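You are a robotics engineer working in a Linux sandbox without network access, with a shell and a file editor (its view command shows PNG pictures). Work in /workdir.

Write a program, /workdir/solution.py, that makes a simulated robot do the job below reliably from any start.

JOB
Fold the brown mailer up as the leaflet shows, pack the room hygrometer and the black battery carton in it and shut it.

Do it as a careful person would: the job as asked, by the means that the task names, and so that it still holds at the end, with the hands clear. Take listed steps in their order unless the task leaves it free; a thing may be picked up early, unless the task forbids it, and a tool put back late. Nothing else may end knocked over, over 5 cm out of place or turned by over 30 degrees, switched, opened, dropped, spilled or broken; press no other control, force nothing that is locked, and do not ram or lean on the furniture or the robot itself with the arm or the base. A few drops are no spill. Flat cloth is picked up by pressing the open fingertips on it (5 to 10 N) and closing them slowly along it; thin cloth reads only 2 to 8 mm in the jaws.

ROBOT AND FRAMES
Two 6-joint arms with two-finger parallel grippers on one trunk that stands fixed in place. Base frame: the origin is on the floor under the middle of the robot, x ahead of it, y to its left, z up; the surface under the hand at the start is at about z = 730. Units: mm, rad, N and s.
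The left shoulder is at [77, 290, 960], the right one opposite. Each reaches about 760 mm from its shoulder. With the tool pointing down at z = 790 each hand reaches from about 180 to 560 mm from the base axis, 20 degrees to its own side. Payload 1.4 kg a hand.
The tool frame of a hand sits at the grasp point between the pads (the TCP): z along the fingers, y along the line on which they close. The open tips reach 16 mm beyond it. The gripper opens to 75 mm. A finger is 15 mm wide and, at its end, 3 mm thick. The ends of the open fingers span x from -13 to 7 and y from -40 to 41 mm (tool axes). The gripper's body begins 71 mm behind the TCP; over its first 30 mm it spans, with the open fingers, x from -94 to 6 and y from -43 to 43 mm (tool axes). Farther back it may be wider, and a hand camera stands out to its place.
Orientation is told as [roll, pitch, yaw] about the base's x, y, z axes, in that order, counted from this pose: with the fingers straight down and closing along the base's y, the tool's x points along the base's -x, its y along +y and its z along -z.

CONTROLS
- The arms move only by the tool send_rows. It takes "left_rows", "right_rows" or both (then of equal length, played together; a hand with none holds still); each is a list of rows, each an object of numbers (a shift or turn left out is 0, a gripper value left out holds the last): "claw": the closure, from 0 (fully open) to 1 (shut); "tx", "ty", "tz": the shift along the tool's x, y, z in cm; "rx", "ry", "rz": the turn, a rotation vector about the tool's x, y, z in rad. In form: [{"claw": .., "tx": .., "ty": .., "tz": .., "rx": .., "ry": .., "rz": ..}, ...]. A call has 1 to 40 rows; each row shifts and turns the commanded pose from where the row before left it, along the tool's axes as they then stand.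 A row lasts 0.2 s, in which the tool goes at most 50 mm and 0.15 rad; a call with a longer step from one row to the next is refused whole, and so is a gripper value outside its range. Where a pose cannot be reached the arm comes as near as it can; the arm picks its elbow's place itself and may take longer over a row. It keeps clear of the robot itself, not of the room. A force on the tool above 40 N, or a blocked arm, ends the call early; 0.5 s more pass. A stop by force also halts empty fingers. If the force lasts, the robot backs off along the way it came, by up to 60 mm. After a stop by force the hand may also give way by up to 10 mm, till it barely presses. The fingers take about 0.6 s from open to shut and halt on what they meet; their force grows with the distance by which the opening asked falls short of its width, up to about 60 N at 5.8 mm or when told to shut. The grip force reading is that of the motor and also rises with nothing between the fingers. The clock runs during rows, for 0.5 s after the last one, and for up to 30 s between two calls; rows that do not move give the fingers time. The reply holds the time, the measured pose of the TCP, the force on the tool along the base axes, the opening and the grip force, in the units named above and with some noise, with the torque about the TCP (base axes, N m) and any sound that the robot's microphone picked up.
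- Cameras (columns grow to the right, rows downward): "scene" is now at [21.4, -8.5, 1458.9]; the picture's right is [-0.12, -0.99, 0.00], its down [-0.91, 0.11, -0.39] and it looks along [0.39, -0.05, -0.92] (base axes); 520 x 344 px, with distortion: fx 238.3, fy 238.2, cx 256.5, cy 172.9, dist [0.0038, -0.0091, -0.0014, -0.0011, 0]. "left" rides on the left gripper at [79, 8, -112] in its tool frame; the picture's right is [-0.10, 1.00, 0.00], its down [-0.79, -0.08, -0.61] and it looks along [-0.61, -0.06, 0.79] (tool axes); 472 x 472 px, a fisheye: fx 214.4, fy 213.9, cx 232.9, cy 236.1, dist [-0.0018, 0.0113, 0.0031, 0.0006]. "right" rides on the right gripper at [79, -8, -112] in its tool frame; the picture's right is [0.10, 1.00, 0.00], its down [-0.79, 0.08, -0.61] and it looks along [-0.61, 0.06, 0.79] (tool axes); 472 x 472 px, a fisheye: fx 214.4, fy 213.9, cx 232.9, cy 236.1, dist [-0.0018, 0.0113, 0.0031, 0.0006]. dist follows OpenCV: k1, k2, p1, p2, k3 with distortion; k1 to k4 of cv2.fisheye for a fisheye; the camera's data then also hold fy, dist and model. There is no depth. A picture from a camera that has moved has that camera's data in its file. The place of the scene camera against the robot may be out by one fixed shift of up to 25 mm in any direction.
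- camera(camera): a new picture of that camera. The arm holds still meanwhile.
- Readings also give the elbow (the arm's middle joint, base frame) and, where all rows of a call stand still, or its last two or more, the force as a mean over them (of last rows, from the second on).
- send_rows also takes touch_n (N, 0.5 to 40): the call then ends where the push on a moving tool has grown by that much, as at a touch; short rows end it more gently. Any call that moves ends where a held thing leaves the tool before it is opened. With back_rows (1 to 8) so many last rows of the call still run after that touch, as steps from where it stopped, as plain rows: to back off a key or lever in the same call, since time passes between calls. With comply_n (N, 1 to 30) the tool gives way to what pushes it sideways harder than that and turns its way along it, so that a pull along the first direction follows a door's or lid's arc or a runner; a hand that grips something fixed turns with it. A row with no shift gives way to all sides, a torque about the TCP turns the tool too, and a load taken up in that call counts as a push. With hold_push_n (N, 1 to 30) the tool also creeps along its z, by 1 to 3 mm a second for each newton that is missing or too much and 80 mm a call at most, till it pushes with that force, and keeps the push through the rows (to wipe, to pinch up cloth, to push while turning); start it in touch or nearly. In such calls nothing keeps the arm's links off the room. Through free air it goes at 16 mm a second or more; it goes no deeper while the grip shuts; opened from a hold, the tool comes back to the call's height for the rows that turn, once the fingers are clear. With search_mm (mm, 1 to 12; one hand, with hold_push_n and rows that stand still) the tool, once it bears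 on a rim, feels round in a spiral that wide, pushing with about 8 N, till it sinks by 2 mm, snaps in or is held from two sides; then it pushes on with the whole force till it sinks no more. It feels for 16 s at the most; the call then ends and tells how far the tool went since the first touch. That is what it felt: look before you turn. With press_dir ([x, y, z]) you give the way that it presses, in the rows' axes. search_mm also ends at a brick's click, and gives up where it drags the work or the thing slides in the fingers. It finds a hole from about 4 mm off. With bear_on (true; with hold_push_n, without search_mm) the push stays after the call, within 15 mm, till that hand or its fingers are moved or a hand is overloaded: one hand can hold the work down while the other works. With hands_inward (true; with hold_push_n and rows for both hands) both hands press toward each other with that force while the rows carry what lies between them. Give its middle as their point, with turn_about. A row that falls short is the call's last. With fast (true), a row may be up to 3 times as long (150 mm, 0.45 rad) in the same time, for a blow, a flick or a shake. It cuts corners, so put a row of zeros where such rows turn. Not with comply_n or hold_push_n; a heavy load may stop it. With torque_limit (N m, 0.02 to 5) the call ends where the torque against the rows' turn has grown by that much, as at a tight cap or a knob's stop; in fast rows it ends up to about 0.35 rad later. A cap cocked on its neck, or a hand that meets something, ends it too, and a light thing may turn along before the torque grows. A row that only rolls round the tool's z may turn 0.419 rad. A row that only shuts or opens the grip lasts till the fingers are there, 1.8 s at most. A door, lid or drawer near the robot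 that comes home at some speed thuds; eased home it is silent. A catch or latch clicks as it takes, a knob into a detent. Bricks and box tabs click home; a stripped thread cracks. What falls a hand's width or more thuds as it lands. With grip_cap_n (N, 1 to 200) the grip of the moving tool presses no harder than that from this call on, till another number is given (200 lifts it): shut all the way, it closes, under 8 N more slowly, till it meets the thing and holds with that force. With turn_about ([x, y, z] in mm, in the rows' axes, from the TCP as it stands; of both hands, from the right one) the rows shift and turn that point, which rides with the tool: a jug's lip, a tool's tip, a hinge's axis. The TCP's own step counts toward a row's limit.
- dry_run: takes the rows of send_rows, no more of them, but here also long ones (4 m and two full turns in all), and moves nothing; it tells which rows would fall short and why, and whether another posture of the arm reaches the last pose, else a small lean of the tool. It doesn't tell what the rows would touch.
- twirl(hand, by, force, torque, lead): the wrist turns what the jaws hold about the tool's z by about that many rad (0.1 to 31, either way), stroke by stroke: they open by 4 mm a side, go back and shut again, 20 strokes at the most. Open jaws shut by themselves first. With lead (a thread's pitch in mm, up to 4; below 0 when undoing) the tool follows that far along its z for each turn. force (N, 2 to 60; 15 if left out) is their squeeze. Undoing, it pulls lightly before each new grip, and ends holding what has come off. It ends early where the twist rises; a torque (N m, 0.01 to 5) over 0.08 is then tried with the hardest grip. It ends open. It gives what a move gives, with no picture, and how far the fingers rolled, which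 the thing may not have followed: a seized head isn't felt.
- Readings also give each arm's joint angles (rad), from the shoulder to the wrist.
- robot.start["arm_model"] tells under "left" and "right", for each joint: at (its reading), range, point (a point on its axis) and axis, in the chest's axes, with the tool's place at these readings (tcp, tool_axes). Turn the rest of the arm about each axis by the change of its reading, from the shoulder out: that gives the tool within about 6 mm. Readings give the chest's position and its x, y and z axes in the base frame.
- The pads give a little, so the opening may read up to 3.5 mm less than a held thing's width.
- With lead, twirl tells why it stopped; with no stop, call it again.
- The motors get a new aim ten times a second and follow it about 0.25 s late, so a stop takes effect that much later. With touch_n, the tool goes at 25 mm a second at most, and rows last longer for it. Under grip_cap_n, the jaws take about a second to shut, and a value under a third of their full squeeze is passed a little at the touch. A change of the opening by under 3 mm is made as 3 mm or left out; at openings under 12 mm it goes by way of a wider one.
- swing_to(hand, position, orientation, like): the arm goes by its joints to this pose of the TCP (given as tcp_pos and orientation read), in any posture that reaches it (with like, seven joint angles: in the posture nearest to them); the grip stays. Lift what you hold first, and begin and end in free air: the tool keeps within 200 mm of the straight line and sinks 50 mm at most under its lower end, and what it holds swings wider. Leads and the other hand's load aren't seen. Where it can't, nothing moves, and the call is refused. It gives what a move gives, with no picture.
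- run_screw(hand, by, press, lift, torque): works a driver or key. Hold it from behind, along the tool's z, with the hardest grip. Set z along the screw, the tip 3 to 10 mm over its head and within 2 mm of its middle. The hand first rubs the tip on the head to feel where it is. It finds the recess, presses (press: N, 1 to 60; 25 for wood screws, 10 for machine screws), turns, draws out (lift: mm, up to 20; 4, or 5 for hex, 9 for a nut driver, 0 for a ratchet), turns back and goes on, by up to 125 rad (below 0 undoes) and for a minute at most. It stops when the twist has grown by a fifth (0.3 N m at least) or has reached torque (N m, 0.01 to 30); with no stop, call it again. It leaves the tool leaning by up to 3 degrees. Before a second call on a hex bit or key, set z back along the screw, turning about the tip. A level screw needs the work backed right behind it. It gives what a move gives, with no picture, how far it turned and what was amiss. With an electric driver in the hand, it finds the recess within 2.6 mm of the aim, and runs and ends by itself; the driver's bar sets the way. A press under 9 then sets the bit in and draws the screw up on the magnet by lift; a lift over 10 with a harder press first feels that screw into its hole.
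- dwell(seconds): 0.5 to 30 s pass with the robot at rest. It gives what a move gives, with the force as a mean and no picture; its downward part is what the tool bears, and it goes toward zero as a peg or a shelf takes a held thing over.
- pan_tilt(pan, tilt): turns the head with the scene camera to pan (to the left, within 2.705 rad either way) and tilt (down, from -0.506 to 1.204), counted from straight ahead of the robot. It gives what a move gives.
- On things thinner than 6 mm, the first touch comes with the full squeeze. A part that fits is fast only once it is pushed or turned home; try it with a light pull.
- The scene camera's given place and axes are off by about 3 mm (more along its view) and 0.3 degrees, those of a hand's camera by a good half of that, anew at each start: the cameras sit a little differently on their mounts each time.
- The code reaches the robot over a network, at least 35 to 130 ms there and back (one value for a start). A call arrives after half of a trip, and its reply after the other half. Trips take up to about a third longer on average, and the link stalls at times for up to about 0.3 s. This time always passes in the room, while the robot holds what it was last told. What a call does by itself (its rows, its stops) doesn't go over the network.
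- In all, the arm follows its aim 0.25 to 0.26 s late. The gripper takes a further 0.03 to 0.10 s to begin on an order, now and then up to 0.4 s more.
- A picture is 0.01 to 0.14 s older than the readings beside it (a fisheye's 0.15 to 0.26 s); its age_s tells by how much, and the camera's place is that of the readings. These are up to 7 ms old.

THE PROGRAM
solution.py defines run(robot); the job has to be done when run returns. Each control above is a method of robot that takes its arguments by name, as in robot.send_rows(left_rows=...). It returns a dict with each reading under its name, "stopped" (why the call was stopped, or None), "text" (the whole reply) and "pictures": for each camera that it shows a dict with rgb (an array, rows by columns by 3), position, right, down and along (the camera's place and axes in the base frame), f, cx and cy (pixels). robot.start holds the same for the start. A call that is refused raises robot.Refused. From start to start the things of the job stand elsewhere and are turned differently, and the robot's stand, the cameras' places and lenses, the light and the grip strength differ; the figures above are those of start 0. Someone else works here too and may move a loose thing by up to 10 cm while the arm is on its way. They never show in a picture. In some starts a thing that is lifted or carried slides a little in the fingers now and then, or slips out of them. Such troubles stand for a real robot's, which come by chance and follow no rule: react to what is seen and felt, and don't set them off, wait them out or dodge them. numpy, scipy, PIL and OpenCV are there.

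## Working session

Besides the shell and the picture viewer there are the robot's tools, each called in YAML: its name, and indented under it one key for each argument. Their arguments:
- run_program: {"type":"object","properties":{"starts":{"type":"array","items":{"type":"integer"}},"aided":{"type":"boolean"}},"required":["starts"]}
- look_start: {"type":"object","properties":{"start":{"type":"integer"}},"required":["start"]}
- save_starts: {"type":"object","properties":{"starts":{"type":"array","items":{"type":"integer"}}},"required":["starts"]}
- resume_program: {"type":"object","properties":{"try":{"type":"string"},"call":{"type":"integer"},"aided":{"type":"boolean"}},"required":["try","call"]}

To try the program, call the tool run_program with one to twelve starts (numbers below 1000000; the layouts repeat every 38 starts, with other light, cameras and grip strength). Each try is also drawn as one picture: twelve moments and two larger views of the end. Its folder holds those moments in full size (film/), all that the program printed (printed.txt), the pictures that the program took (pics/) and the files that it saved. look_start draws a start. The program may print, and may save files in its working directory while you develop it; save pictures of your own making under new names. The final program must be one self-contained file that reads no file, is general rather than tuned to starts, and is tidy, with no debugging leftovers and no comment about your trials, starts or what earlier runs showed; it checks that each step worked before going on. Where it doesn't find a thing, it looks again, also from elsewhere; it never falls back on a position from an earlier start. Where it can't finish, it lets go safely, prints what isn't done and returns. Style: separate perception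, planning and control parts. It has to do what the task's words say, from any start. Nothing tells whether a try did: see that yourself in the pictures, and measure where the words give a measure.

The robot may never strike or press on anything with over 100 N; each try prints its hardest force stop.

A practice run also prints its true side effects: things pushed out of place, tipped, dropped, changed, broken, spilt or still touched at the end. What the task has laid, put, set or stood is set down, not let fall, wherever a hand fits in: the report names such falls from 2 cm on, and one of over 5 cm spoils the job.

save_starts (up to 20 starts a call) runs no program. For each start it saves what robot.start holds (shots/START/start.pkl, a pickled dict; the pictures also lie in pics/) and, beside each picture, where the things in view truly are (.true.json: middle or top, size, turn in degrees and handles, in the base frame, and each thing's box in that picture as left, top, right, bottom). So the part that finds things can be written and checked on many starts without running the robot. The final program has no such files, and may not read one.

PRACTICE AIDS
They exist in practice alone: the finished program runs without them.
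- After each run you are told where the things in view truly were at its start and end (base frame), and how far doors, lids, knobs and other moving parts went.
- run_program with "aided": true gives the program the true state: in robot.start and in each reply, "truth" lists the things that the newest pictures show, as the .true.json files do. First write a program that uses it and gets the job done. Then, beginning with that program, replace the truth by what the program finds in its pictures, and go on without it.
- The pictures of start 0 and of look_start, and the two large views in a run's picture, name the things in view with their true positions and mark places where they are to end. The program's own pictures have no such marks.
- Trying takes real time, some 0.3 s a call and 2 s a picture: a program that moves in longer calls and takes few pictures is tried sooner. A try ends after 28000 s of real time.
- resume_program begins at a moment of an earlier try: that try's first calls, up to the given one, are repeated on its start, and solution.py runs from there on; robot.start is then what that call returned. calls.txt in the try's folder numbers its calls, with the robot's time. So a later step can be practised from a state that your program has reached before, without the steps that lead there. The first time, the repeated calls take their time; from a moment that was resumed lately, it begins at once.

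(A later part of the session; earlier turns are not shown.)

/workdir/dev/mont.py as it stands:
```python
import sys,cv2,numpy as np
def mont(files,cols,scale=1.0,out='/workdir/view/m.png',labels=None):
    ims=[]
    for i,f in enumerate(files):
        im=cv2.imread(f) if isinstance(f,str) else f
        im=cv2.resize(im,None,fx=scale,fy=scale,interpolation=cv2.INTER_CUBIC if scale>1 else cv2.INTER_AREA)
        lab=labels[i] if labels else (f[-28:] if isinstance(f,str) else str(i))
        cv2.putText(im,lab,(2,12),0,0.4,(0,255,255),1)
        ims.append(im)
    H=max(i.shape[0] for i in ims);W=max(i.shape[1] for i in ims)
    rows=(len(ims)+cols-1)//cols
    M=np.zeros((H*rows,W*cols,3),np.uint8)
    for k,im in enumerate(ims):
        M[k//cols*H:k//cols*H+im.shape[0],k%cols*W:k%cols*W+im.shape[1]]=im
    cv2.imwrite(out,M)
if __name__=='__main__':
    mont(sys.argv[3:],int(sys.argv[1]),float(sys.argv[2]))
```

```bash
cd /workdir; cat > dev/kin.py <<'E'
import numpy as np
from scipy.spatial.transform import Rotation as Ro
DOWN=np.diag([-1.,1,-1])
def rot(o): return Ro.from_euler('xyz',o).as_matrix()@DOWN
def eul(R): return Ro.from_matrix(R@DOWN).as_euler('xyz')
def rv(v): return Ro.from_rotvec(v).as_matrix()
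def logR(R): return Ro.from_matrix(R).as_rotvec()
def Rx(a): c,s=np.cos(a),np.sin(a); return np.array([[1,0,0],[0,c,-s],[0,s,c]])
def Ry(a): c,s=np.cos(a),np.sin(a); return np.array([[c,0,s],[0,1,0],[-s,0,c]])
def Rz(a): c,s=np.cos(a),np.sin(a); return np.array([[c,-s,0],[s,c,0],[0,0,1]])
SIDE={'left':1.,'right':-1.}
TOOL0=np.array([[0,0,1.],[0,1,0],[-1,0,0]])
LO=np.array([-2.583,-1.536,0.035,-1.536,0.035,-2.059]);HI=np.array([3.019,2.059,3.054,1.536,3.107,2.059])
FORE=np.hypot(244.9,60);FA=np.arctan2(60,244.9)
def chain(h,q):
    s=SIDE[h]
    p0=np.array([60,300*s,960.]);R1=Rz(-s*q[0])
    p1=p0+R1@[20,0,0];R2=R1@Ry(q[1])
    p2=p1+R2@[0,0,264];R3=R2@Ry(q[2]-np.pi/2)
    p3=p2+R3@[244.9,0,60];R4=R3@Ry(q[3])
    p4=p3+R4@[74,0,0];R5=R4@Rz(s*(q[4]-np.pi/2))
    R6=R5@Rx(-s*q[5])
    p=p4+R6@[166.3,0,-44]
    P=np.array([p0,p1,p2,p3,p4,p4]);A=np.array([[0,0,-s],R1[:,1],R1[:,1],R1[:,1],s*R4[:,2],-s*R5[:,0]])
    return p,R6@TOOL0,P,A
def fk(h,q): return chain(h,q)[:2]
def jac(h,q):
    p,R,P,A=chain(h,q)
    return np.vstack([np.cross(A,p-P).T,A.T])
def ik(h,p,R):
    s=SIDE[h]
    W=p-44*R[:,0]-166.3*R[:,2]-np.array([60,300*s,960.])
    a=np.arctan2(W[1],W[0]);R1=Rz(a)
    z=R1.T@R[:,2];W=R1.T@W
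    pitch=np.arctan2(-z[2],z[0]);yaw=np.arcsin(np.clip(z[1],-1,1))
    if pitch<-np.pi/2: pitch+=2*np.pi
    r=W[0]-20-74*np.cos(pitch);u=W[2]+74*np.sin(pitch)
    d=np.hypot(r,u)
    c=(264**2+d*d-FORE**2)/(2*264*d);c2=(264**2+FORE**2-d*d)/(2*264*FORE)
    if abs(c)>1 or abs(c2)>1: return None
    q1=np.pi/2-np.arctan2(u,r)-np.arccos(c)
    q2=np.pi-np.arccos(c2)+FA
    q3=pitch-(q1+q2-np.pi/2)
    M=(R1@Ry(pitch)@Rz(yaw)).T@R@TOOL0.T
    return np.array([-s*a,q1,q2,q3,np.pi/2+s*yaw,-s*np.arctan2(M[2,1],M[1,1])])
def margin(q): return -1 if q is None else min(np.min(q-LO),np.min(HI-q),q[2]-FA-0.15)
def joints(r,h): return np.delete(np.array(r[h+'_joint angles']),2)
def pose(r,h): return np.array(r[h+'_tcp_pos']),rot(r[h+'_orientation'])
if __name__=='__main__':
    import pickle
    np.set_printoptions(precision=3,suppress=True,linewidth=160)
    for s in range(4):
        d=pickle.load(open(f'/workdir/shots/{s}/start.pkl','rb'))
        for h in SIDE:
            q=joints(d,h);p,R=fk(h,q);p1,R1=pose(d,h)
            print(p-p1,logR(R@R1.T),ik(h,p1,R1)-q)
E
python3 dev/kin.py
cat > dev/h0.py <<'E'
import numpy as np,pickle
from kin import *
np.set_printoptions(precision=3,suppress=True,linewidth=200)
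class H:
    def __init__(s,robot):
        s.robot=robot;s.r=robot.start;s.cmd={h:pose(s.r,h) for h in SIDE};s.log=[];s.pics=[]
    def rows(s,h,poses,claws=None):
        p,R=s.cmd[h];out=[]
        for i,(p1,R1) in enumerate(poses):
            d=R.T@(p1-p)/10;w=logR(R.T@R1)
            o=dict(tx=d[0],ty=d[1],tz=d[2],rx=w[0],ry=w[1],rz=w[2])
            if claws is not None: o['claw']=claws
            out.append({k:float(v) for k,v in o.items()});p,R=p1,R1
        s.cmd[h]=(p,R);return out
    def line(s,h,p1,R1,step=30,astep=.12):
        p,R=s.cmd[h];w=logR(R.T@R1);p1=np.array(p1,float)
        n=int(max(1,np.ceil(np.linalg.norm(p1-p)/step),np.ceil(np.linalg.norm(w)/astep)))
        return [(p+(p1-p)*k/n,R@rv(w*k/n)) for k in range(1,n+1)]
    def jline(s,h,q1,step=.06):
        q=ik(h,*s.cmd[h]);n=int(max(1,np.ceil(np.max(np.abs(q1-q))/step)))
        return [fk(h,q+(q1-q)*k/n) for k in range(1,n+1)]
    def note(s,r):
        return [l for l in r['text'].split('\n') if not (l.startswith(('left_','right_','chest','head','time_s')) or 'joints allow' in l)]
    def send(s,h,poses,claw=None,tag='',**kw):
        for i in range(0,len(poses),40):
            r=s.robot.send_rows(**{h+'_rows':s.rows(h,poses[i:i+40],claw)},**kw);s.r=r
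        qc=ik(h,*s.cmd[h]);q=ik(h,*pose(r,h))
        s.log.append(dict(h=h,cmd=s.cmd[h],qc=qc,q=q,tag=tag,r={k:v for k,v in r.items() if k!='pictures'}))
        print(tag,h,r['time_s'],'dq',(q-qc) if q is not None and qc is not None else None,'dp',np.round(pose(r,h)[0]-s.cmd[h][0],1),'F',r[h+'_force'],r['stopped'] or '',s.note(r) or '')
        return r
    def cam(s,c,tag=''):
        r=s.robot.camera(camera=c);s.pics.append(dict(c=c,tag=tag,pic=r['pictures'][c],r={k:v for k,v in s.r.items() if k!='pictures'},truth=r.get('truth')));return r['pictures'][c]
    def save(s): pickle.dump(dict(log=s.log,pics=s.pics),open('log.pkl','wb'))
E
cat > solution.py <<'E'
import sys; sys.path.insert(0,'/workdir/dev')
from h0 import *
def run(robot):
    s=H(robot)
    s.send('left',s.line('left',[330,380,930],rot([0,0,0])))
    h='right'
    s.send(h,s.line(h,[330,-120,880],rot([0,-.2,0])))
    q0=ik(h,*s.cmd[h]);print(q0)
    for k in range(3): s.send(h,[s.cmd[h]],tag='still')
    for sg in (1,1,1,1,-1,-1,-1,-1,-1,-1,-1,-1,1,1,1,1,1,1,1,1):
        q0=q0+sg*0.012*np.array([1,1,-1,1,1,1])
        s.send(h,[fk(h,q0)],tag='step%+d'%sg)
    for sg in (1,-1,-1,1):
        q0=q0+sg*0.15*np.array([1,1,-1,1,1,1])
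        s.send(h,s.jline(h,q0,.03),tag='big%+d'%sg)
        s.send(h,[s.cmd[h]],tag='still')
        s.send(h,[s.cmd[h]]*10,tag='still')
    r=robot.swing_to(hand=h,position=[330,-120,880],orientation=[0,-.2,0]);print(r['text'])
    s.cmd[h]=(np.array([330,-120,880.]),rot([0,-.2,0]))
    s.send(h,[s.cmd[h]],tag='still')
    q0=ik(h,*s.cmd[h])
    for sg in (1,-1,-1,1):
        q0=q0+sg*0.15*np.array([1,1,-1,1,1,1])
        s.send(h,s.jline(h,q0,.03),tag='big%+d'%sg)
    s.save()
E
```

```text
[ 0.013 -0.124 -0.209] [-0.     0.     0.001] [-0.    -0.    -0.001  0.001  0.    -0.001]
[-0.367 -0.08  -0.306] [-0.001  0.003  0.002] [-0.    -0.002  0.001 -0.002 -0.     0.002]
[ 0.162  0.212 -0.114] [ 0.    -0.     0.001] [ 0.001  0.    -0.     0.    -0.    -0.   ]
[0.297 0.108 0.706] [ 0.003 -0.002  0.   ] [0.001 0.001 0.001 0.    0.001 0.001]
[-0.232 -0.229 -0.412] [ 0.    -0.001 -0.   ] [-0.001  0.    -0.002  0.002 -0.    -0.001]
[0.046 0.434 0.156] [-0.    -0.001  0.   ] [-0.001  0.     0.001  0.    -0.    -0.001]
[-0.218 -0.087  0.067] [0. 0. 0.] [-0.     0.    -0.    -0.001 -0.    -0.   ]
[-0.263  0.224 -0.198] [0.001 0.002 0.001] [-0.    -0.001 -0.    -0.001  0.001  0.001]
```

run_program:
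  starts: [0]
  aided: true

```text
start 0: the program ran to its end; ended at 50 s after 43 calls; force stops 0; side effects: none; picture: runs/005_start0/film.png
truly, at the start (base frame, mm): brown mailer middle [339.0, -16.0, 731.0], turned -112.0 degrees; room hygrometer middle [310.0, 317.0, 740.0], turned 104.0 degrees; brown mailer inside top [343.0, -17.0, 733.0], turned -112.0 degrees; black battery carton middle [350.0, -377.0, 738.0], turned -1.0 degrees; brown mailer right back ear middle [379.0, -177.0, 731.0], turned to 0.0 degrees (shut 90.0, open 0.0); brown mailer right wall top middle [274.0, -178.0, 731.0], turned to 0.0 degrees (shut 90.0, open 0.0); brown mailer right outer wall middle [287.0, -146.0, 731.0], turned to 0.0 degrees (shut 90.0, open 0.0); brown mailer right inner wall middle [261.0, -210.0, 731.0], turned to 0.0 degrees (shut 90.0, open 0.0); brown mailer right lid wing middle [476.0, -201.0, 731.0], turned to 0.0 degrees (shut 90.0, open 0.0); brown mailer right front ear middle [199.0, -105.0, 731.0], turned to -0.0 degrees (shut 90.0, open 0.0); brown mailer back wall middle [430.0, -52.0, 731.0], turned to -0.0 degrees (shut 90.0, open 0.0); brown mailer left front ear middle [300.0, 146.0, 731.0], turned to -0.0 degrees (shut 90.0, open 0.0); brown mailer left outer wall middle [391.0, 114.0, 731.0], turned to 0.0 degrees (shut 90.0, open 0.0); brown mailer left wall top middle [404.0, 147.0, 731.0], turned to 0.0 degrees (shut 90.0, open 0.0); brown mailer lid middle [520.0, -88.0, 731.0], turned to 0.0 degrees (shut 90.0, open 0.0); brown mailer left inner wall middle [417.0, 179.0, 731.0], turned to 0.0 degrees (shut 90.0, open 0.0)
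truly, at the end (base frame, mm): brown mailer middle [339.0, -16.0, 731.0], turned -112.0 degrees; room hygrometer middle [310.0, 317.0, 740.0], turned 104.0 degrees; brown mailer inside top [343.0, -17.0, 733.0], turned -112.0 degrees; black battery carton middle [350.0, -377.0, 738.0], turned -1.0 degrees; brown mailer right outer wall middle [287.0, -146.0, 731.0], turned to 0.0 degrees (shut 90.0, open 0.0); brown mailer right back ear middle [379.0, -177.0, 731.0], turned to 0.0 degrees (shut 90.0, open 0.0); brown mailer right wall top middle [274.0, -178.0, 731.0], turned to 0.0 degrees (shut 90.0, open 0.0); brown mailer right inner wall middle [261.0, -210.0, 731.0], turned to 0.0 degrees (shut 90.0, open 0.0); brown mailer back wall middle [430.0, -52.0, 731.0], turned to -0.0 degrees (shut 90.0, open 0.0); brown mailer right front ear middle [199.0, -105.0, 731.0], turned to -0.0 degrees (shut 90.0, open 0.0); shield roof middle [395.0, 448.0, 738.0], turned -90.0 degrees; brown mailer front wall middle [249.0, 21.0, 731.0], turned to 0.0 degrees (shut 90.0, open 0.0); brown mailer right lid wing middle [476.0, -201.0, 731.0], turned to 0.0 degrees (shut 90.0, open 0.0); thumb nut middle [468.0, 420.0, 737.0], turned -90.0 degrees; brown mailer lid middle [520.0, -88.0, 731.0], turned to 0.0 degrees (shut 90.0, open 0.0); spacer middle [384.0, 550.0, 743.0], turned -90.0 degrees
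truly, parts that move: brown mailer right back ear turns from 90 (shut) to 0 (open) degrees: 0 at the start, 0 to 0 on the way, 0 at the end; brown mailer right wall top turns from 90 (shut) to 0 (open) degrees: 0 at the start, 0 to 0 on the way, 0 at the end; brown mailer right outer wall turns from 90 (shut) to 0 (open) degrees: 0 at the start, 0 to 0 on the way, 0 at the end; brown mailer right inner wall turns from 90 (shut) to 0 (open) degrees: 0 at the start, 0 to 0 on the way, 0 at the end; brown mailer right lid wing turns from 90 (shut) to 0 (open) degrees: 0 at the start, 0 to 0 on the way, 0 at the end; brown mailer right front ear turns from 90 (shut) to 0 (open) degrees: -0 at the start, -0 to -0 on the way, -0 at the end; brown mailer back wall turns from 90 (shut) to 0 (open) degrees: -0 at the start, -0 to -0 on the way, -0 at the end; brown mailer left front ear turns from 90 (shut) to 0 (open) degrees: -0 at the start, -0 to -0 on the way, -0 at the end
 0.021 -0.017 -0.021 -0.016] dp [-2.1  0.1  1.8] F [-2.3, -3.2, -0.1]  
still right 23.9 dq [-0.003 -0.023  0.022 -0.012 -0.014 -0.011] dp [-2.5 -1.2  2.1] F [-1.8, -3.2, -0.1]  
still right 26.5 dq [-0.003 -0.022  0.02  -0.012 -0.014 -0.011] dp [-2.3 -1.   2.2] F [-3.3, -3.5, -0.6]  
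big-1 right 28.3 dq [ 0.002  0.023 -0.016  0.019  0.015  0.01 ] dp [ 0.  -2.  -3.2] F [3.0, 2.7, 0.4]  
still right 29.0 dq [ 0.001  0.022 -0.015  0.016  0.008  0.004] dp [ 0.  -1.1 -3.1] F [2.2, 2.5, -0.1]  
still right 31.6 dq [ 0.001  0.022 -0.015  0.016  0.008  0.004] dp [-0.1 -1.2 -3.2] F [3.4, 1.4, -0.4]  
big-1 right 33.3 dq [ 0.006  0.024 -0.019  0.021  0.016  0.012] dp [-0.2 -0.3 -3.1] F [3.5, 2.2, 0.3]  
still right 34.1 dq [ 0.007  0.025 -0.018  0.017  0.011  0.008] dp [-0.1  0.8 -3.3] F [3.1, 1.4, 0.3]  
still right 36.6 dq [ 0.007  0.024 -0.017  0.016  0.011  0.007] dp [-0.2  0.6 -3.3] F [3.7, 2.3, 0.5]  
big+1 right 38.4 dq [-0.002 -0.02   0.02  -0.018 -0.017 -0.017] dp [-1.8  0.5  1.4] F [-2.4, -2.8, -0.2]  
still right 39.1 dq [-0.002 -0.018  0.017 -0.008 -0.011 -0.01 ] dp [-2.5 -0.9  1.5] F [-2.7, -2.4, -1.0]  
still right 41.7 dq [-0.002 -0.017  0.016 -0.007 -0.01  -0.01 ] dp [-2.4 -0.7  1.6] F [-2.4, -2.1, -0.5]  
time_s: 42.5
left_tcp_pos: [327.7, 381.6, 931.1]
left_orientation: [0.007, -0.005, 0.007]
left_force: [-1.0, -0.5, 0.4]
left_wrist_torque: [0.02, -0.02, 0.01]
left_finger_gap: 75.0
left_finger_force: 0.1
left_joint angles: [-0.253, 0.201, 0.0, 1.798, 1.134, 1.578, -0.248]
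left_elbow: [130.1, 318.1, 1218.8]
right_tcp_pos: [328.6, -121.5, 875.4]
right_orientation: [-0.03, -0.187, -0.007]
right_force: [2.5, 2.0, 0.3]
right_wrist_torque: [-0.02, 0.01, -0.03]
right_finger_gap: 75.0
right_finger_force: 0.1
right_joint angles: [0.578, 0.272, 0.0, 1.92, 0.81, 1.696, 0.578]
right_elbow: [136.0, -250.0, 1213.9]
chest position: [-0.1, -0.1, 959.8]
chest axes: [[1.0, 0.0, 0.0], [0.0, 1.0, 0.0], [0.0, 0.0, 1.0]]
head pan, tilt: [-0.126, 1.169]
still right 43.2 dq [ 0.004  0.021 -0.01   0.009  0.009  0.008] dp [-0.3 -0.1 -4.2] F [3.1, 2.8, 0.0]  
big+1 right 45.1 dq [-0.007 -0.018  0.016 -0.01  -0.018 -0.011] dp [-1.5 -0.7  2. ] F [-2.3, -3.0, 0.1]  
big-1 right 46.7 dq [ 0.002  0.022 -0.008  0.013  0.018  0.014] dp [-0.8 -2.7 -4.9] F [2.4, 1.8, 0.2]  
big-1 right 48.5 dq [ 0.003  0.018 -0.013  0.019  0.018  0.014] dp [-0.5 -1.6 -2.8] F [3.1, 1.9, -0.2]  
big+1 right 50.4 dq [-0.013 -0.014  0.015 -0.013 -0.018 -0.018] dp [ 0.1 -2.1  0.7] F [-3.1, -2.1, -0.3]
```

```bash
cd /workdir; cat $(ls -d runs/* | tail -1)/printed.txt | grep -v '^left_\|^chest\|^head'
```

```text
 left 2.6 dq [-0.004 -0.021  0.01  -0.005  0.008  0.005] dp [-1.6  1.9  3.4] F [-0.6, -1.0, 1.1]  
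 right 3.9 dq [-0.003 -0.004 -0.012  0.036 -0.024 -0.026] dp [-5.2 -1.   4.2] F [1.5, -0.1, 1.3]  
[0.571 0.25  1.93  0.792 1.678 0.562]
still right 4.7 dq [-0.002 -0.002 -0.015  0.018 -0.014 -0.012] dp [-0.3  1.3  4.2] F [1.3, 2.1, 0.2]  
still right 5.4 dq [-0.002 -0.003 -0.014  0.017 -0.014 -0.012] dp [-0.4  1.2  4.1] F [1.8, 0.3, 1.3]  
still right 6.2 dq [-0.002 -0.003 -0.014  0.017 -0.014 -0.012] dp [-0.4  1.2  4.1] F [1.0, 1.2, 1.5]  
step+1 right 7.0 dq [-0.007 -0.014 -0.     0.004 -0.016 -0.016] dp [ 0.2 -0.2  4.5] F [-0.4, -1.1, 0.7]  
step+1 right 7.8 dq [-0.006 -0.023  0.011 -0.008 -0.016 -0.013] dp [-0.3  0.   4.5] F [-2.0, -1.1, 0.1]  
step+1 right 8.5 dq [-0.005 -0.015  0.014 -0.006 -0.017 -0.009] dp [-2.2 -0.5  1.5] F [-1.4, -2.4, -1.1]  
step+1 right 9.3 dq [-0.007 -0.013  0.01  -0.007 -0.018 -0.009] dp [-1.  -0.3  1.5] F [-2.2, -2.2, 0.1]  
step-1 right 10.0 dq [ 0.002 -0.003  0.     0.006 -0.006  0.002] dp [-2.   0.8  0.9] F [-0.6, -1.3, -0.7]  
step-1 right 10.8 dq [ 0.007  0.009 -0.013  0.014  0.005  0.013] dp [-0.9  1.8  0.2] F [0.9, 1.3, 0.9]  
step-1 right 11.5 dq [ 0.002  0.021 -0.02   0.018  0.013  0.005] dp [ 1.1 -0.7 -1.8] F [1.8, 3.1, 0.4]  
step-1 right 12.3 dq [ 0.002  0.026 -0.017  0.014  0.013  0.004] dp [ 0.8 -1.2 -4. ] F [2.6, 2.7, 0.5]  
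step-1 right 13.1 dq [ 0.002  0.025 -0.016  0.016  0.011  0.006] dp [ 0.2 -0.8 -3.8] F [2.2, 1.6, 0.1]  
step-1 right 13.8 dq [ 0.005  0.017 -0.008  0.012  0.013  0.005] dp [-1.  -1.2 -3.3] F [2.6, 2.1, 0.9]  
step-1 right 14.7 dq [ 0.003  0.021 -0.014  0.015  0.01   0.011] dp [-0.1 -0.5 -3. ] F [3.4, 2.1, 0.4]  
step-1 right 15.4 dq [ 0.003  0.019 -0.013  0.015  0.013  0.009] dp [-0.1 -0.8 -2.6] F [3.1, 3.1, 0.5]  
step+1 right 16.2 dq [-0.005  0.007 -0.002  0.002 -0.001 -0.005] dp [ 0.5 -1.4 -1.5] F [1.8, 0.5, 0.4]  
step+1 right 16.9 dq [-0.008 -0.005  0.01  -0.009 -0.008 -0.014] dp [ 0.1 -2.  -0.7] F [-0.8, -0.5, -0.3]  
step+1 right 17.7 dq [-0.008 -0.015  0.02  -0.011 -0.015 -0.013] dp [-2.3 -1.9  0. ] F [-1.1, -1.8, -0.7]  
step+1 right 18.4 dq [-0.006 -0.018  0.022 -0.014 -0.015 -0.01 ] dp [-2.4 -1.3  0.3] F [-2.4, -1.9, -0.7]  
step+1 right 19.2 dq [-0.006 -0.021  0.026 -0.018 -0.016 -0.01 ] dp [-2.5 -1.2  0.3] F [-2.2, -3.4, 0.3]  
step+1 right 19.9 dq [-0.005 -0.022  0.022 -0.017 -0.015 -0.009] dp [-1.7 -0.7  1.5] F [-2.6, -1.8, -0.6]  
step+1 right 20.7 dq [-0.002 -0.019  0.02  -0.013 -0.011 -0.011] dp [-2.3 -0.6  1.2] F [-2.6, -3.0, -0.9]  
step+1 right 21.4 dq [-0.003 -0.019  0.015 -0.01  -0.012 -0.011] dp [-1.5 -0.3  2.2] F [-3.1, -3.0, -0.5]  
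big+1 right 23.2 dq [-0.004 -0.022  0.021 -0.017 -0.021 -0.016] dp [-2.1  0.1  1.8] F [-2.3, -3.2, -0.1]  
still right 23.9 dq [-0.003 -0.023  0.022 -0.012 -0.014 -0.011] dp [-2.5 -1.2  2.1] F [-1.8, -3.2, -0.1]  
still right 26.5 dq [-0.003 -0.022  0.02  -0.012 -0.014 -0.011] dp [-2.3 -1.   2.2] F [-3.3, -3.5, -0.6]  
big-1 right 28.3 dq [ 0.002  0.023 -0.016  0.019  0.015  0.01 ] dp [ 0.  -2.  -3.2] F [3.0, 2.7, 0.4]  
still right 29.0 dq [ 0.001  0.022 -0.015  0.016  0.008  0.004] dp [ 0.  -1.1 -3.1] F [2.2, 2.5, -0.1]  
still right 31.6 dq [ 0.001  0.022 -0.015  0.016  0.008  0.004] dp [-0.1 -1.2 -3.2] F [3.4, 1.4, -0.4]  
big-1 right 33.3 dq [ 0.006  0.024 -0.019  0.021  0.016  0.012] dp [-0.2 -0.3 -3.1] F [3.5, 2.2, 0.3]  
still right 34.1 dq [ 0.007  0.025 -0.018  0.017  0.011  0.008] dp [-0.1  0.8 -3.3] F [3.1, 1.4, 0.3]  
still right 36.6 dq [ 0.007  0.024 -0.017  0.016  0.011  0.007] dp [-0.2  0.6 -3.3] F [3.7, 2.3, 0.5]  
big+1 right 38.4 dq [-0.002 -0.02   0.02  -0.018 -0.017 -0.017] dp [-1.8  0.5  1.4] F [-2.4, -2.8, -0.2]  
still right 39.1 dq [-0.002 -0.018  0.017 -0.008 -0.011 -0.01 ] dp [-2.5 -0.9  1.5] F [-2.7, -2.4, -1.0]  
still right 41.7 dq [-0.002 -0.017  0.016 -0.007 -0.01  -0.01 ] dp [-2.4 -0.7  1.6] F [-2.4, -2.1, -0.5]  
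time_s: 42.5
right_tcp_pos: [328.6, -121.5, 875.4]
right_orientation: [-0.03, -0.187, -0.007]
right_force: [2.5, 2.0, 0.3]
right_wrist_torque: [-0.02, 0.01, -0.03]
right_finger_gap: 75.0
right_finger_force: 0.1
right_joint angles: [0.578, 0.272, 0.0, 1.92, 0.81, 1.696, 0.578]
right_elbow: [136.0, -250.0, 1213.9]
still right 43.2 dq [ 0.004  0.021 -0.01   0.009  0.009  0.008] dp [-0.3 -0.1 -4.2] F [3.1, 2.8, 0.0]  
big+1 right 45.1 dq [-0.007 -0.018  0.016 -0.01  -0.018 -0.011] dp [-1.5 -0.7  2. ] F [-2.3, -3.0, 0.1]  
big-1 right 46.7 dq [ 0.002  0.022 -0.008  0.013  0.018  0.014] dp [-0.8 -2.7 -4.9] F [2.4, 1.8, 0.2]  
big-1 right 48.5 dq [ 0.003  0.018 -0.013  0.019  0.018  0.014] dp [-0.5 -1.6 -2.8] F [3.1, 1.9, -0.2]  
big+1 right 50.4 dq [-0.013 -0.014  0.015 -0.013 -0.018 -0.018] dp [ 0.1 -2.1  0.7] F [-3.1, -2.1, -0.3]  
```

```bash
cd /workdir; cat > solution.py <<'E'
import sys; sys.path.insert(0,'/workdir/dev')
from h0 import *
def ax(z,x):
    z=np.array(z,float);z/=np.linalg.norm(z);x=np.array(x,float);x-=z*(x@z);x/=np.linalg.norm(x)
    return np.c_[x,np.cross(z,x),z]
def run(robot):
    s=H(robot)
    def go(h,p,R,claw=None):
        q=ik(h,np.array(p,float),R)
        if margin(q)<0: print('unreach',p,q);return
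        s.send(h,s.jline(h,q,.05)+[fk(h,q)]*2,claw)
    go('left',[330,380,930],rot([0,0,0]))
    robot.pan_tilt(pan=0,tilt=1.1)
    h='right'
    for p,o in [([300,-200,830],[0,0,0]),([290,-90,830],[0,0,0]),([400,-150,830],[0,0,0]),([520,-170,830],[0,-.1,0]),([600,-100,830],[0,-.5,0]),([400,-50,900],[0,-.1,0]),([330,-170,770],[0,0,0])]:
        go(h,p,rot(o));s.cam(h)
    go(h,[330,-380,930],rot([0,0,0]))
    s.cam('scene')
    h='left'
    for p,o in [([340,150,830],[0,0,0]),([290,60,830],[0,0,0]),([470,150,830],[0,0,0]),([560,50,830],[0,-.4,0]),([400,50,900],[0,-.1,0])]:
        go(h,p,rot(o));s.cam(h)
    go(h,[330,250,900],rot([0,0,0]))
    go('right',[350,-80,850],rot([0,0,0]))
    go(h,[350,30,960],ax([0.3,-1,-.0],[0,0,-1]));s.cam(h)
    go('right',[350,-80,850],rot([0,0,-.8]));s.cam(h)
    go('right',[350,-80,850],rot([0,0,-1.3]));s.cam(h)
    go('right',[350,-80,850],rot([0,0,-1.3]),claw=1);s.send('right',[s.cmd['right']]*4);s.cam(h);s.cam('right')
    go('right',[350,-80,850],rot([0,0,1.57]),claw=1);s.cam(h)
    go('right',[350,-80,850],rot([0,0,1.57]),claw=0);s.send('right',[s.cmd['right']]*4);s.cam(h)
    s.save()
E
python3 - <<'E'
import sys; sys.path.insert(0,'/workdir/dev')
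from kin import *
def ax(z,x):
    z=np.array(z,float);z/=np.linalg.norm(z);x=np.array(x,float);x-=z*(x@z);x/=np.linalg.norm(x)
    return np.c_[x,np.cross(z,x),z]
print(ik('left',np.array([350,30,960.]),ax([0.3,-1,-.0],[0,0,-1])))
for a in (-.8,-1.3,1.57): print(ik('right',np.array([350,-80,850.]),rot([0,0,a])))
E
```

```text
[ 0.42873386  0.16370421  2.67973969 -1.27264757  0.72019066 -0.        ]
[0.53129692 0.48089596 1.75426742 0.90642928 1.57079633 1.33129692]
[0.53194981 0.40636271 1.86586213 0.86936781 1.57079633 1.83194981]
[ 0.738441    0.55195226  1.64326272  0.94637767  1.57079633 -0.831559  ]
```

run_program:
  starts: [0]
  aided: true

```text
start 0: the program ran to its end; ended at 91 s after 47 calls; force stops 0; side effects: none; picture: runs/006_start0/film.png
truly, at the start (base frame, mm): brown mailer middle [339.0, -16.0, 731.0], turned -112.0 degrees; room hygrometer middle [310.0, 317.0, 740.0], turned 104.0 degrees; brown mailer inside top [343.0, -17.0, 733.0], turned -112.0 degrees; black battery carton middle [350.0, -377.0, 738.0], turned -1.0 degrees; brown mailer right back ear middle [379.0, -177.0, 731.0], turned to 0.0 degrees (shut 90.0, open 0.0); brown mailer right wall top middle [274.0, -178.0, 731.0], turned to 0.0 degrees (shut 90.0, open 0.0); brown mailer right outer wall middle [287.0, -146.0, 731.0], turned to 0.0 degrees (shut 90.0, open 0.0); brown mailer right inner wall middle [261.0, -210.0, 731.0], turned to 0.0 degrees (shut 90.0, open 0.0); brown mailer right lid wing middle [476.0, -201.0, 731.0], turned to 0.0 degrees (shut 90.0, open 0.0); brown mailer right front ear middle [199.0, -105.0, 731.0], turned to -0.0 degrees (shut 90.0, open 0.0); brown mailer back wall middle [430.0, -52.0, 731.0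], turned to -0.0 degrees (shut 90.0, open 0.0); brown mailer left front ear middle [300.0, 146.0, 731.0], turned to -0.0 degrees (shut 90.0, open 0.0); brown mailer left outer wall middle [391.0, 114.0, 731.0], turned to 0.0 degrees (shut 90.0, open 0.0); brown mailer left wall top middle [404.0, 147.0, 731.0], turned to 0.0 degrees (shut 90.0, open 0.0); brown mailer lid middle [520.0, -88.0, 731.0], turned to 0.0 degrees (shut 90.0, open 0.0); brown mailer left inner wall middle [417.0, 179.0, 731.0], turned to 0.0 degrees (shut 90.0, open 0.0)
truly, at the end (base frame, mm): brown mailer middle [339.0, -16.0, 731.0], turned -112.0 degrees; room hygrometer middle [310.0, 317.0, 740.0], turned 104.0 degrees; brown mailer inside top [343.0, -17.0, 733.0], turned -112.0 degrees; black battery carton middle [350.0, -377.0, 738.0], turned -1.0 degrees; brown mailer back wall middle [430.0, -52.0, 731.0], turned to -0.0 degrees (shut 90.0, open 0.0); brown mailer right outer wall middle [287.0, -146.0, 731.0], turned to 0.0 degrees (shut 90.0, open 0.0); brown mailer right back ear middle [379.0, -177.0, 731.0], turned to 0.0 degrees (shut 90.0, open 0.0); brown mailer right wall top middle [274.0, -178.0, 731.0], turned to 0.0 degrees (shut 90.0, open 0.0); brown mailer front wall middle [249.0, 21.0, 731.0], turned to 0.0 degrees (shut 90.0, open 0.0); brown mailer right front ear middle [199.0, -105.0, 731.0], turned to -0.0 degrees (shut 90.0, open 0.0); brown mailer right inner wall middle [261.0, -210.0, 731.0], turned to 0.0 degrees (shut 90.0, open 0.0); brown mailer lid middle [520.0, -88.0, 731.0], turned to 0.0 degrees (shut 90.0, open 0.0); brown mailer right lid wing middle [476.0, -201.0, 731.0], turned to 0.0 degrees (shut 90.0, open 0.0); brown mailer left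 outer wall middle [391.0, 114.0, 731.0], turned to 0.0 degrees (shut 90.0, open 0.0); brown mailer left back ear middle [479.0, 73.0, 731.0], turned to 0.0 degrees (shut 90.0, open 0.0); brown mailer left front ear middle [300.0, 146.0, 731.0], turned to -0.0 degrees (shut 90.0, open 0.0)
truly, parts that move: brown mailer right back ear turns from 90 (shut) to 0 (open) degrees: 0 at the start, 0 to 0 on the way, 0 at the end; brown mailer right wall top turns from 90 (shut) to 0 (open) degrees: 0 at the start, 0 to 0 on the way, 0 at the end; brown mailer right outer wall turns from 90 (shut) to 0 (open) degrees: 0 at the start, 0 to 0 on the way, 0 at the end; brown mailer right inner wall turns from 90 (shut) to 0 (open) degrees: 0 at the start, 0 to 0 on the way, 0 at the end; brown mailer right lid wing turns from 90 (shut) to 0 (open) degrees: 0 at the start, 0 to 0 on the way, 0 at the end; brown mailer right front ear turns from 90 (shut) to 0 (open) degrees: -0 at the start, -0 to -0 on the way, -0 at the end; brown mailer back wall turns from 90 (shut) to 0 (open) degrees: -0 at the start, -0 to -0 on the way, -0 at the end; brown mailer left front ear turns from 90 (shut) to 0 (open) degrees: -0 at the start, -0 to -0 on the way, -0 at the end
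 left 4.4 dq [ 0.005  0.015 -0.018  0.01   0.01   0.016] dp [2.2 0.2 0.2] F [1.9, -0.4, 0.6]  
 right 8.4 dq [-0.006 -0.019 -0.006  0.011 -0.003 -0.013] dp [ 2.4 -1.   6. ] F [-0.5, -0.9, 0.8]  
 right 10.8 dq [-0.008 -0.019  0.014 -0.008 -0.005 -0.017] dp [ 0.5 -2.4  2.8] F [-2.6, -2.6, 0.4]  
 right 13.4 dq [ 0.003 -0.024  0.027 -0.019 -0.003  0.008] dp [-2.   1.3  2.7] F [-3.7, -1.6, 0.0]  
 right 17.2 dq [ 0.003 -0.013 -0.005  0.001 -0.007  0.005] dp [2.  3.4 7.4] F [-3.8, -1.2, -0.6]  
 right 19.9 dq [-0.001 -0.029  0.024  0.011 -0.009 -0.006] dp [-5.1 -1.1  7.4] F [-5.2, -2.4, 0.4]  
 right 22.5 dq [-0.     0.026 -0.026  0.004  0.012 -0.012] dp [ 4.6  0.1 -4.5] F [4.2, 2.5, 0.7]  
 right 26.9 dq [ 0.011  0.024 -0.003  0.004  0.016  0.013] dp [-4.2 -0.6 -6.2] F [2.6, 0.0, -1.2]  
 right 30.5 dq [-0.     0.021  0.006  0.001  0.014  0.007] dp [-3.1 -1.4 -6.4] F [-0.1, 1.0, -1.6]  
 left 34.3 dq [-0.002 -0.024 -0.003  0.01   0.    -0.007] dp [2.1 0.2 8. ] F [0.5, -0.2, 1.2]  
 left 36.5 dq [-0.008 -0.013  0.009 -0.005 -0.003 -0.013] dp [1.4 2.3 2.3] F [-3.6, 1.7, 0.2]  
 left 40.5 dq [-0.    -0.019  0.008 -0.002  0.001  0.01 ] dp [ 0.5 -0.4  6. ] F [-5.8, 1.1, -0.6]  
 left 43.1 dq [-0.001 -0.018  0.005  0.019 -0.013 -0.008] dp [-3.9  0.5  7.2] F [-7.0, 4.1, -0.2]  
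 left 46.4 dq [-0.004  0.027 -0.016 -0.005  0.014 -0.007] dp [ 5.5  1.6 -7.5] F [4.3, -2.4, 0.8]  
 left 50.2 dq [ 0.009  0.019 -0.013  0.008  0.01   0.014] dp [ 1.1 -1.7 -1.9] F [2.7, -1.6, 0.5]  
 right 54.6 dq [-0.004 -0.01   0.007  0.013  0.006 -0.011] dp [-2.  -4.7  2.6] F [-2.6, -1.9, 0.0]  
 left 65.3 dq [-0.004  0.014 -0.012  0.025  0.01   0.007] dp [ 4.3  0.8 -5.8] F [2.4, -1.0, -2.3]  
 right 69.3 dq [ 0.006  0.02  -0.004  0.006  0.006 -0.007] dp [-3.  -0.6 -6.1] F [2.8, 1.7, -0.9]  
 right 72.5 dq [ 0.005  0.02  -0.006  0.014  0.006 -0.026] dp [-4.5 -1.4 -5.6] F [2.0, 1.5, -0.1]  
 right 74.1 dq [ 0.005  0.021 -0.007  0.015  0.006 -0.026] dp [-4.5 -1.4 -5.6] F [1.2, 1.7, -1.0]  
 right 75.5 dq [ 0.005  0.02  -0.007  0.015  0.006 -0.026] dp [-4.6 -1.4 -5.5] F [0.7, 1.0, 0.0]  
 right 87.9 dq [-0.005 -0.019  0.015 -0.008  0.005  0.005] dp [ 0.5 -2.8  3.3] F [-0.6, -1.1, 0.3]  
 right 89.7 dq [-0.004 -0.019  0.015 -0.008  0.005  0.004] dp [ 0.5 -2.7  3.3] F [-1.5, -2.3, 0.1]  
 right 91.0 dq [-0.004 -0.019  0.015 -0.008  0.005  0.004] dp [ 0.6 -2.6  3.3] F [-1.2, -1.9, 0.3]
```

```bash
cd /workdir; R=$(ls -d runs/* | tail -1); python3 dev/mont.py 3 1.1 $(ls $R/pics/*.png | tail -7 | grep -v right)
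```

```text
(no output)
```

View /workdir/view/m.png

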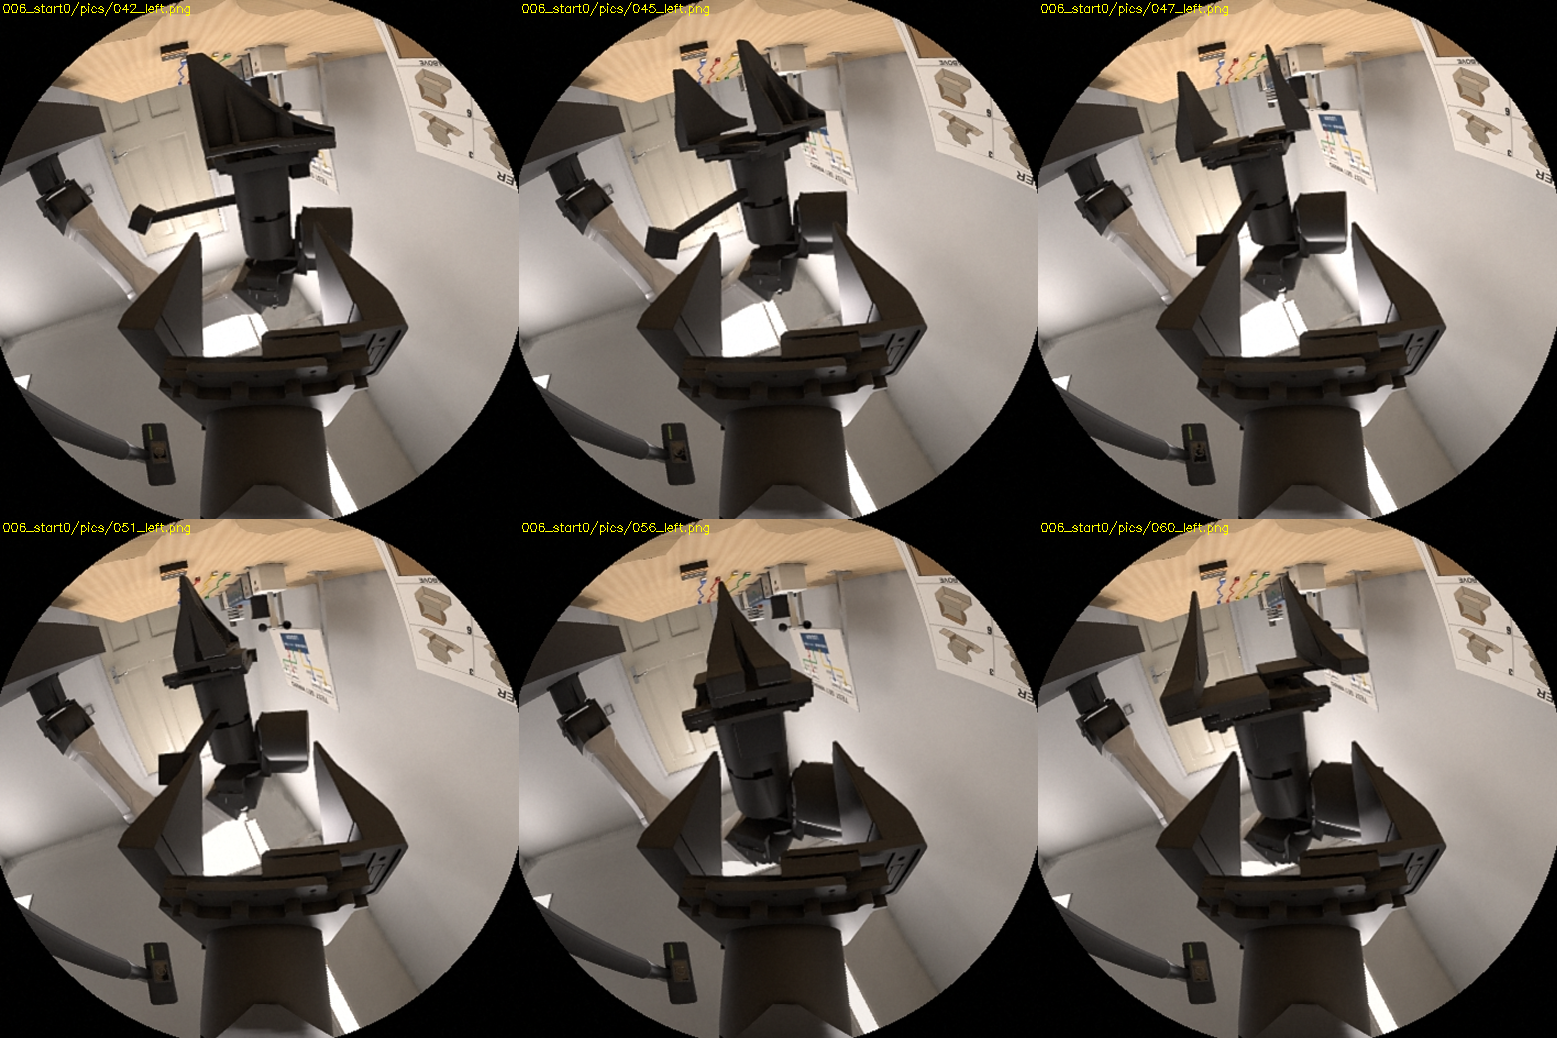

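```bash
cd /workdir; cat > dev/cam.py <<'E'
import numpy as np,cv2
from kin import *
class Cam:
    def __init__(s,pic):
        s.rgb=pic['rgb'];s.p=np.array(pic['position'],float)
        R=np.c_[pic['right'],pic['down'],pic['along']];u,_,v=np.linalg.svd(R);s.R=u@v
        s.f=np.array([pic['f'],pic['fy']]);s.c=np.array([pic['cx'],pic['cy']]);s.k=np.array(pic['dist']);s.fish=pic['model']=='fisheye'
    def proj(s,P):
        X=(np.asarray(P,float)-s.p)@s.R;k=s.k
        if s.fish:
            r=np.hypot(X[...,0],X[...,1])+1e-9;t=np.arctan2(r,X[...,2]);t2=t*t
            g=t*(1+t2*(k[0]+t2*(k[1]+t2*(k[2]+t2*k[3]))))/r
            return X[...,:2]*g[...,None]*s.f+s.c
        z=np.maximum(X[...,2],1e-3);x=X[...,0]/z;y=X[...,1]/z;r2=np.minimum(x*x+y*y,4);g=1+r2*(k[0]+r2*(k[1]+r2*k[4]))
        return np.stack([x*g+2*k[2]*x*y+k[3]*(r2+2*x*x),y*g+k[2]*(r2+2*y*y)+2*k[3]*x*y],-1)*s.f+s.c
    def ray(s,uv):
        m=(np.asarray(uv,float)-s.c)/s.f;k=s.k
        if s.fish:
            d=np.hypot(m[...,0],m[...,1])+1e-9;t=d.copy()
            for _ in range(8): t2=t*t;t=d/(1+t2*(k[0]+t2*(k[1]+t2*(k[2]+t2*k[3]))))
            X=np.concatenate([m*(np.sin(t)/d)[...,None],np.cos(t)[...,None]],-1)
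        else:
            x,y=m[...,0].copy(),m[...,1].copy()
            for _ in range(8):
                r2=x*x+y*y;g=1+r2*(k[0]+r2*(k[1]+r2*k[4]))
                x,y=(m[...,0]-2*k[2]*x*y-k[3]*(r2+2*x*x))/g,(m[...,1]-k[2]*(r2+2*y*y)-2*k[3]*x*y)/g
            X=np.stack([x,y,np.ones_like(x)],-1);X/=np.linalg.norm(X,axis=-1,keepdims=True)
        return X@s.R.T
    def onplane(s,uv,z):
        d=s.ray(uv);return s.p+d*((z-s.p[2])/d[...,2])[...,None]
    def warp(s,o,a,b,na,nb):
        P=np.asarray(o,float)+np.arange(na)[None,:,None]*np.asarray(a,float)+np.arange(nb)[:,None,None]*np.asarray(b,float)
        uv=s.proj(P).astype(np.float32)
        return cv2.remap(s.rgb,uv[...,0],uv[...,1],cv2.INTER_CUBIC)
E
cat > dev/t1.py <<'E'
import pickle,sys
from cam import *
from mont import mont
L=pickle.load(open('/workdir/runs/006_start0/log.pkl','rb'))['pics']
a=np.radians(-112);Rb=Rz(a);c=np.array([339,-16,733.])
ims=[]
def grid(im,x0,y0,sc,step=20,sy=-1):
    for x in range(int(np.ceil(x0/step))*step,int(x0+im.shape[1]/sc),step):
        cv2.line(im,(int((x-x0)*sc),0),(int((x-x0)*sc),im.shape[0] if x%100==0 else 6),(255,0,0),1)
        cv2.putText(im,str(x),(int((x-x0)*sc)-8,24),0,.3,(255,0,0))
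    for k in range(-50,50):
        y=k*step;py=int((y-y0)*sc*sy)
        cv2.line(im,(0,py),(im.shape[1] if y%100==0 else 6,py),(255,0,0),1);cv2.putText(im,str(y),(8,py+3),0,.3,(255,0,0))
for i in (0,1,2,3,4,8):
    C=Cam(L[i]['pic'])
    im=C.warp(c+Rb@[-260,330,0],Rb@[1,0,0],Rb@[0,-1,0],520,480)[...,::-1].copy()
    grid(im,-260,330,1,50);ims.append(im)
mont(ims,3,1)
ims=[]
for i,kind in ((13,'xz'),(19,'yz'),(18,'yz')):
    C=Cam(L[i]['pic']);p,R=pose(L[i]['r'],'right')
    if kind=='xz': im=C.warp(p+R@[-120,40,-180],R[:,0]/2.5,R[:,2]/2.5,550,550)[...,::-1].copy();x0=-120
    else: im=C.warp(p+R@[0,-110,-180],R[:,1]/2.5,R[:,2]/2.5,550,550)[...,::-1].copy();x0=-110
    im=(255*(im/255.)**.6).astype(np.uint8)
    grid(im,x0,-180,2.5,20,1);ims.append(im)
mont(ims,3,1,'/workdir/view/m1.png')
E
cd dev; python3 t1.py
```

```text
(no output)
```

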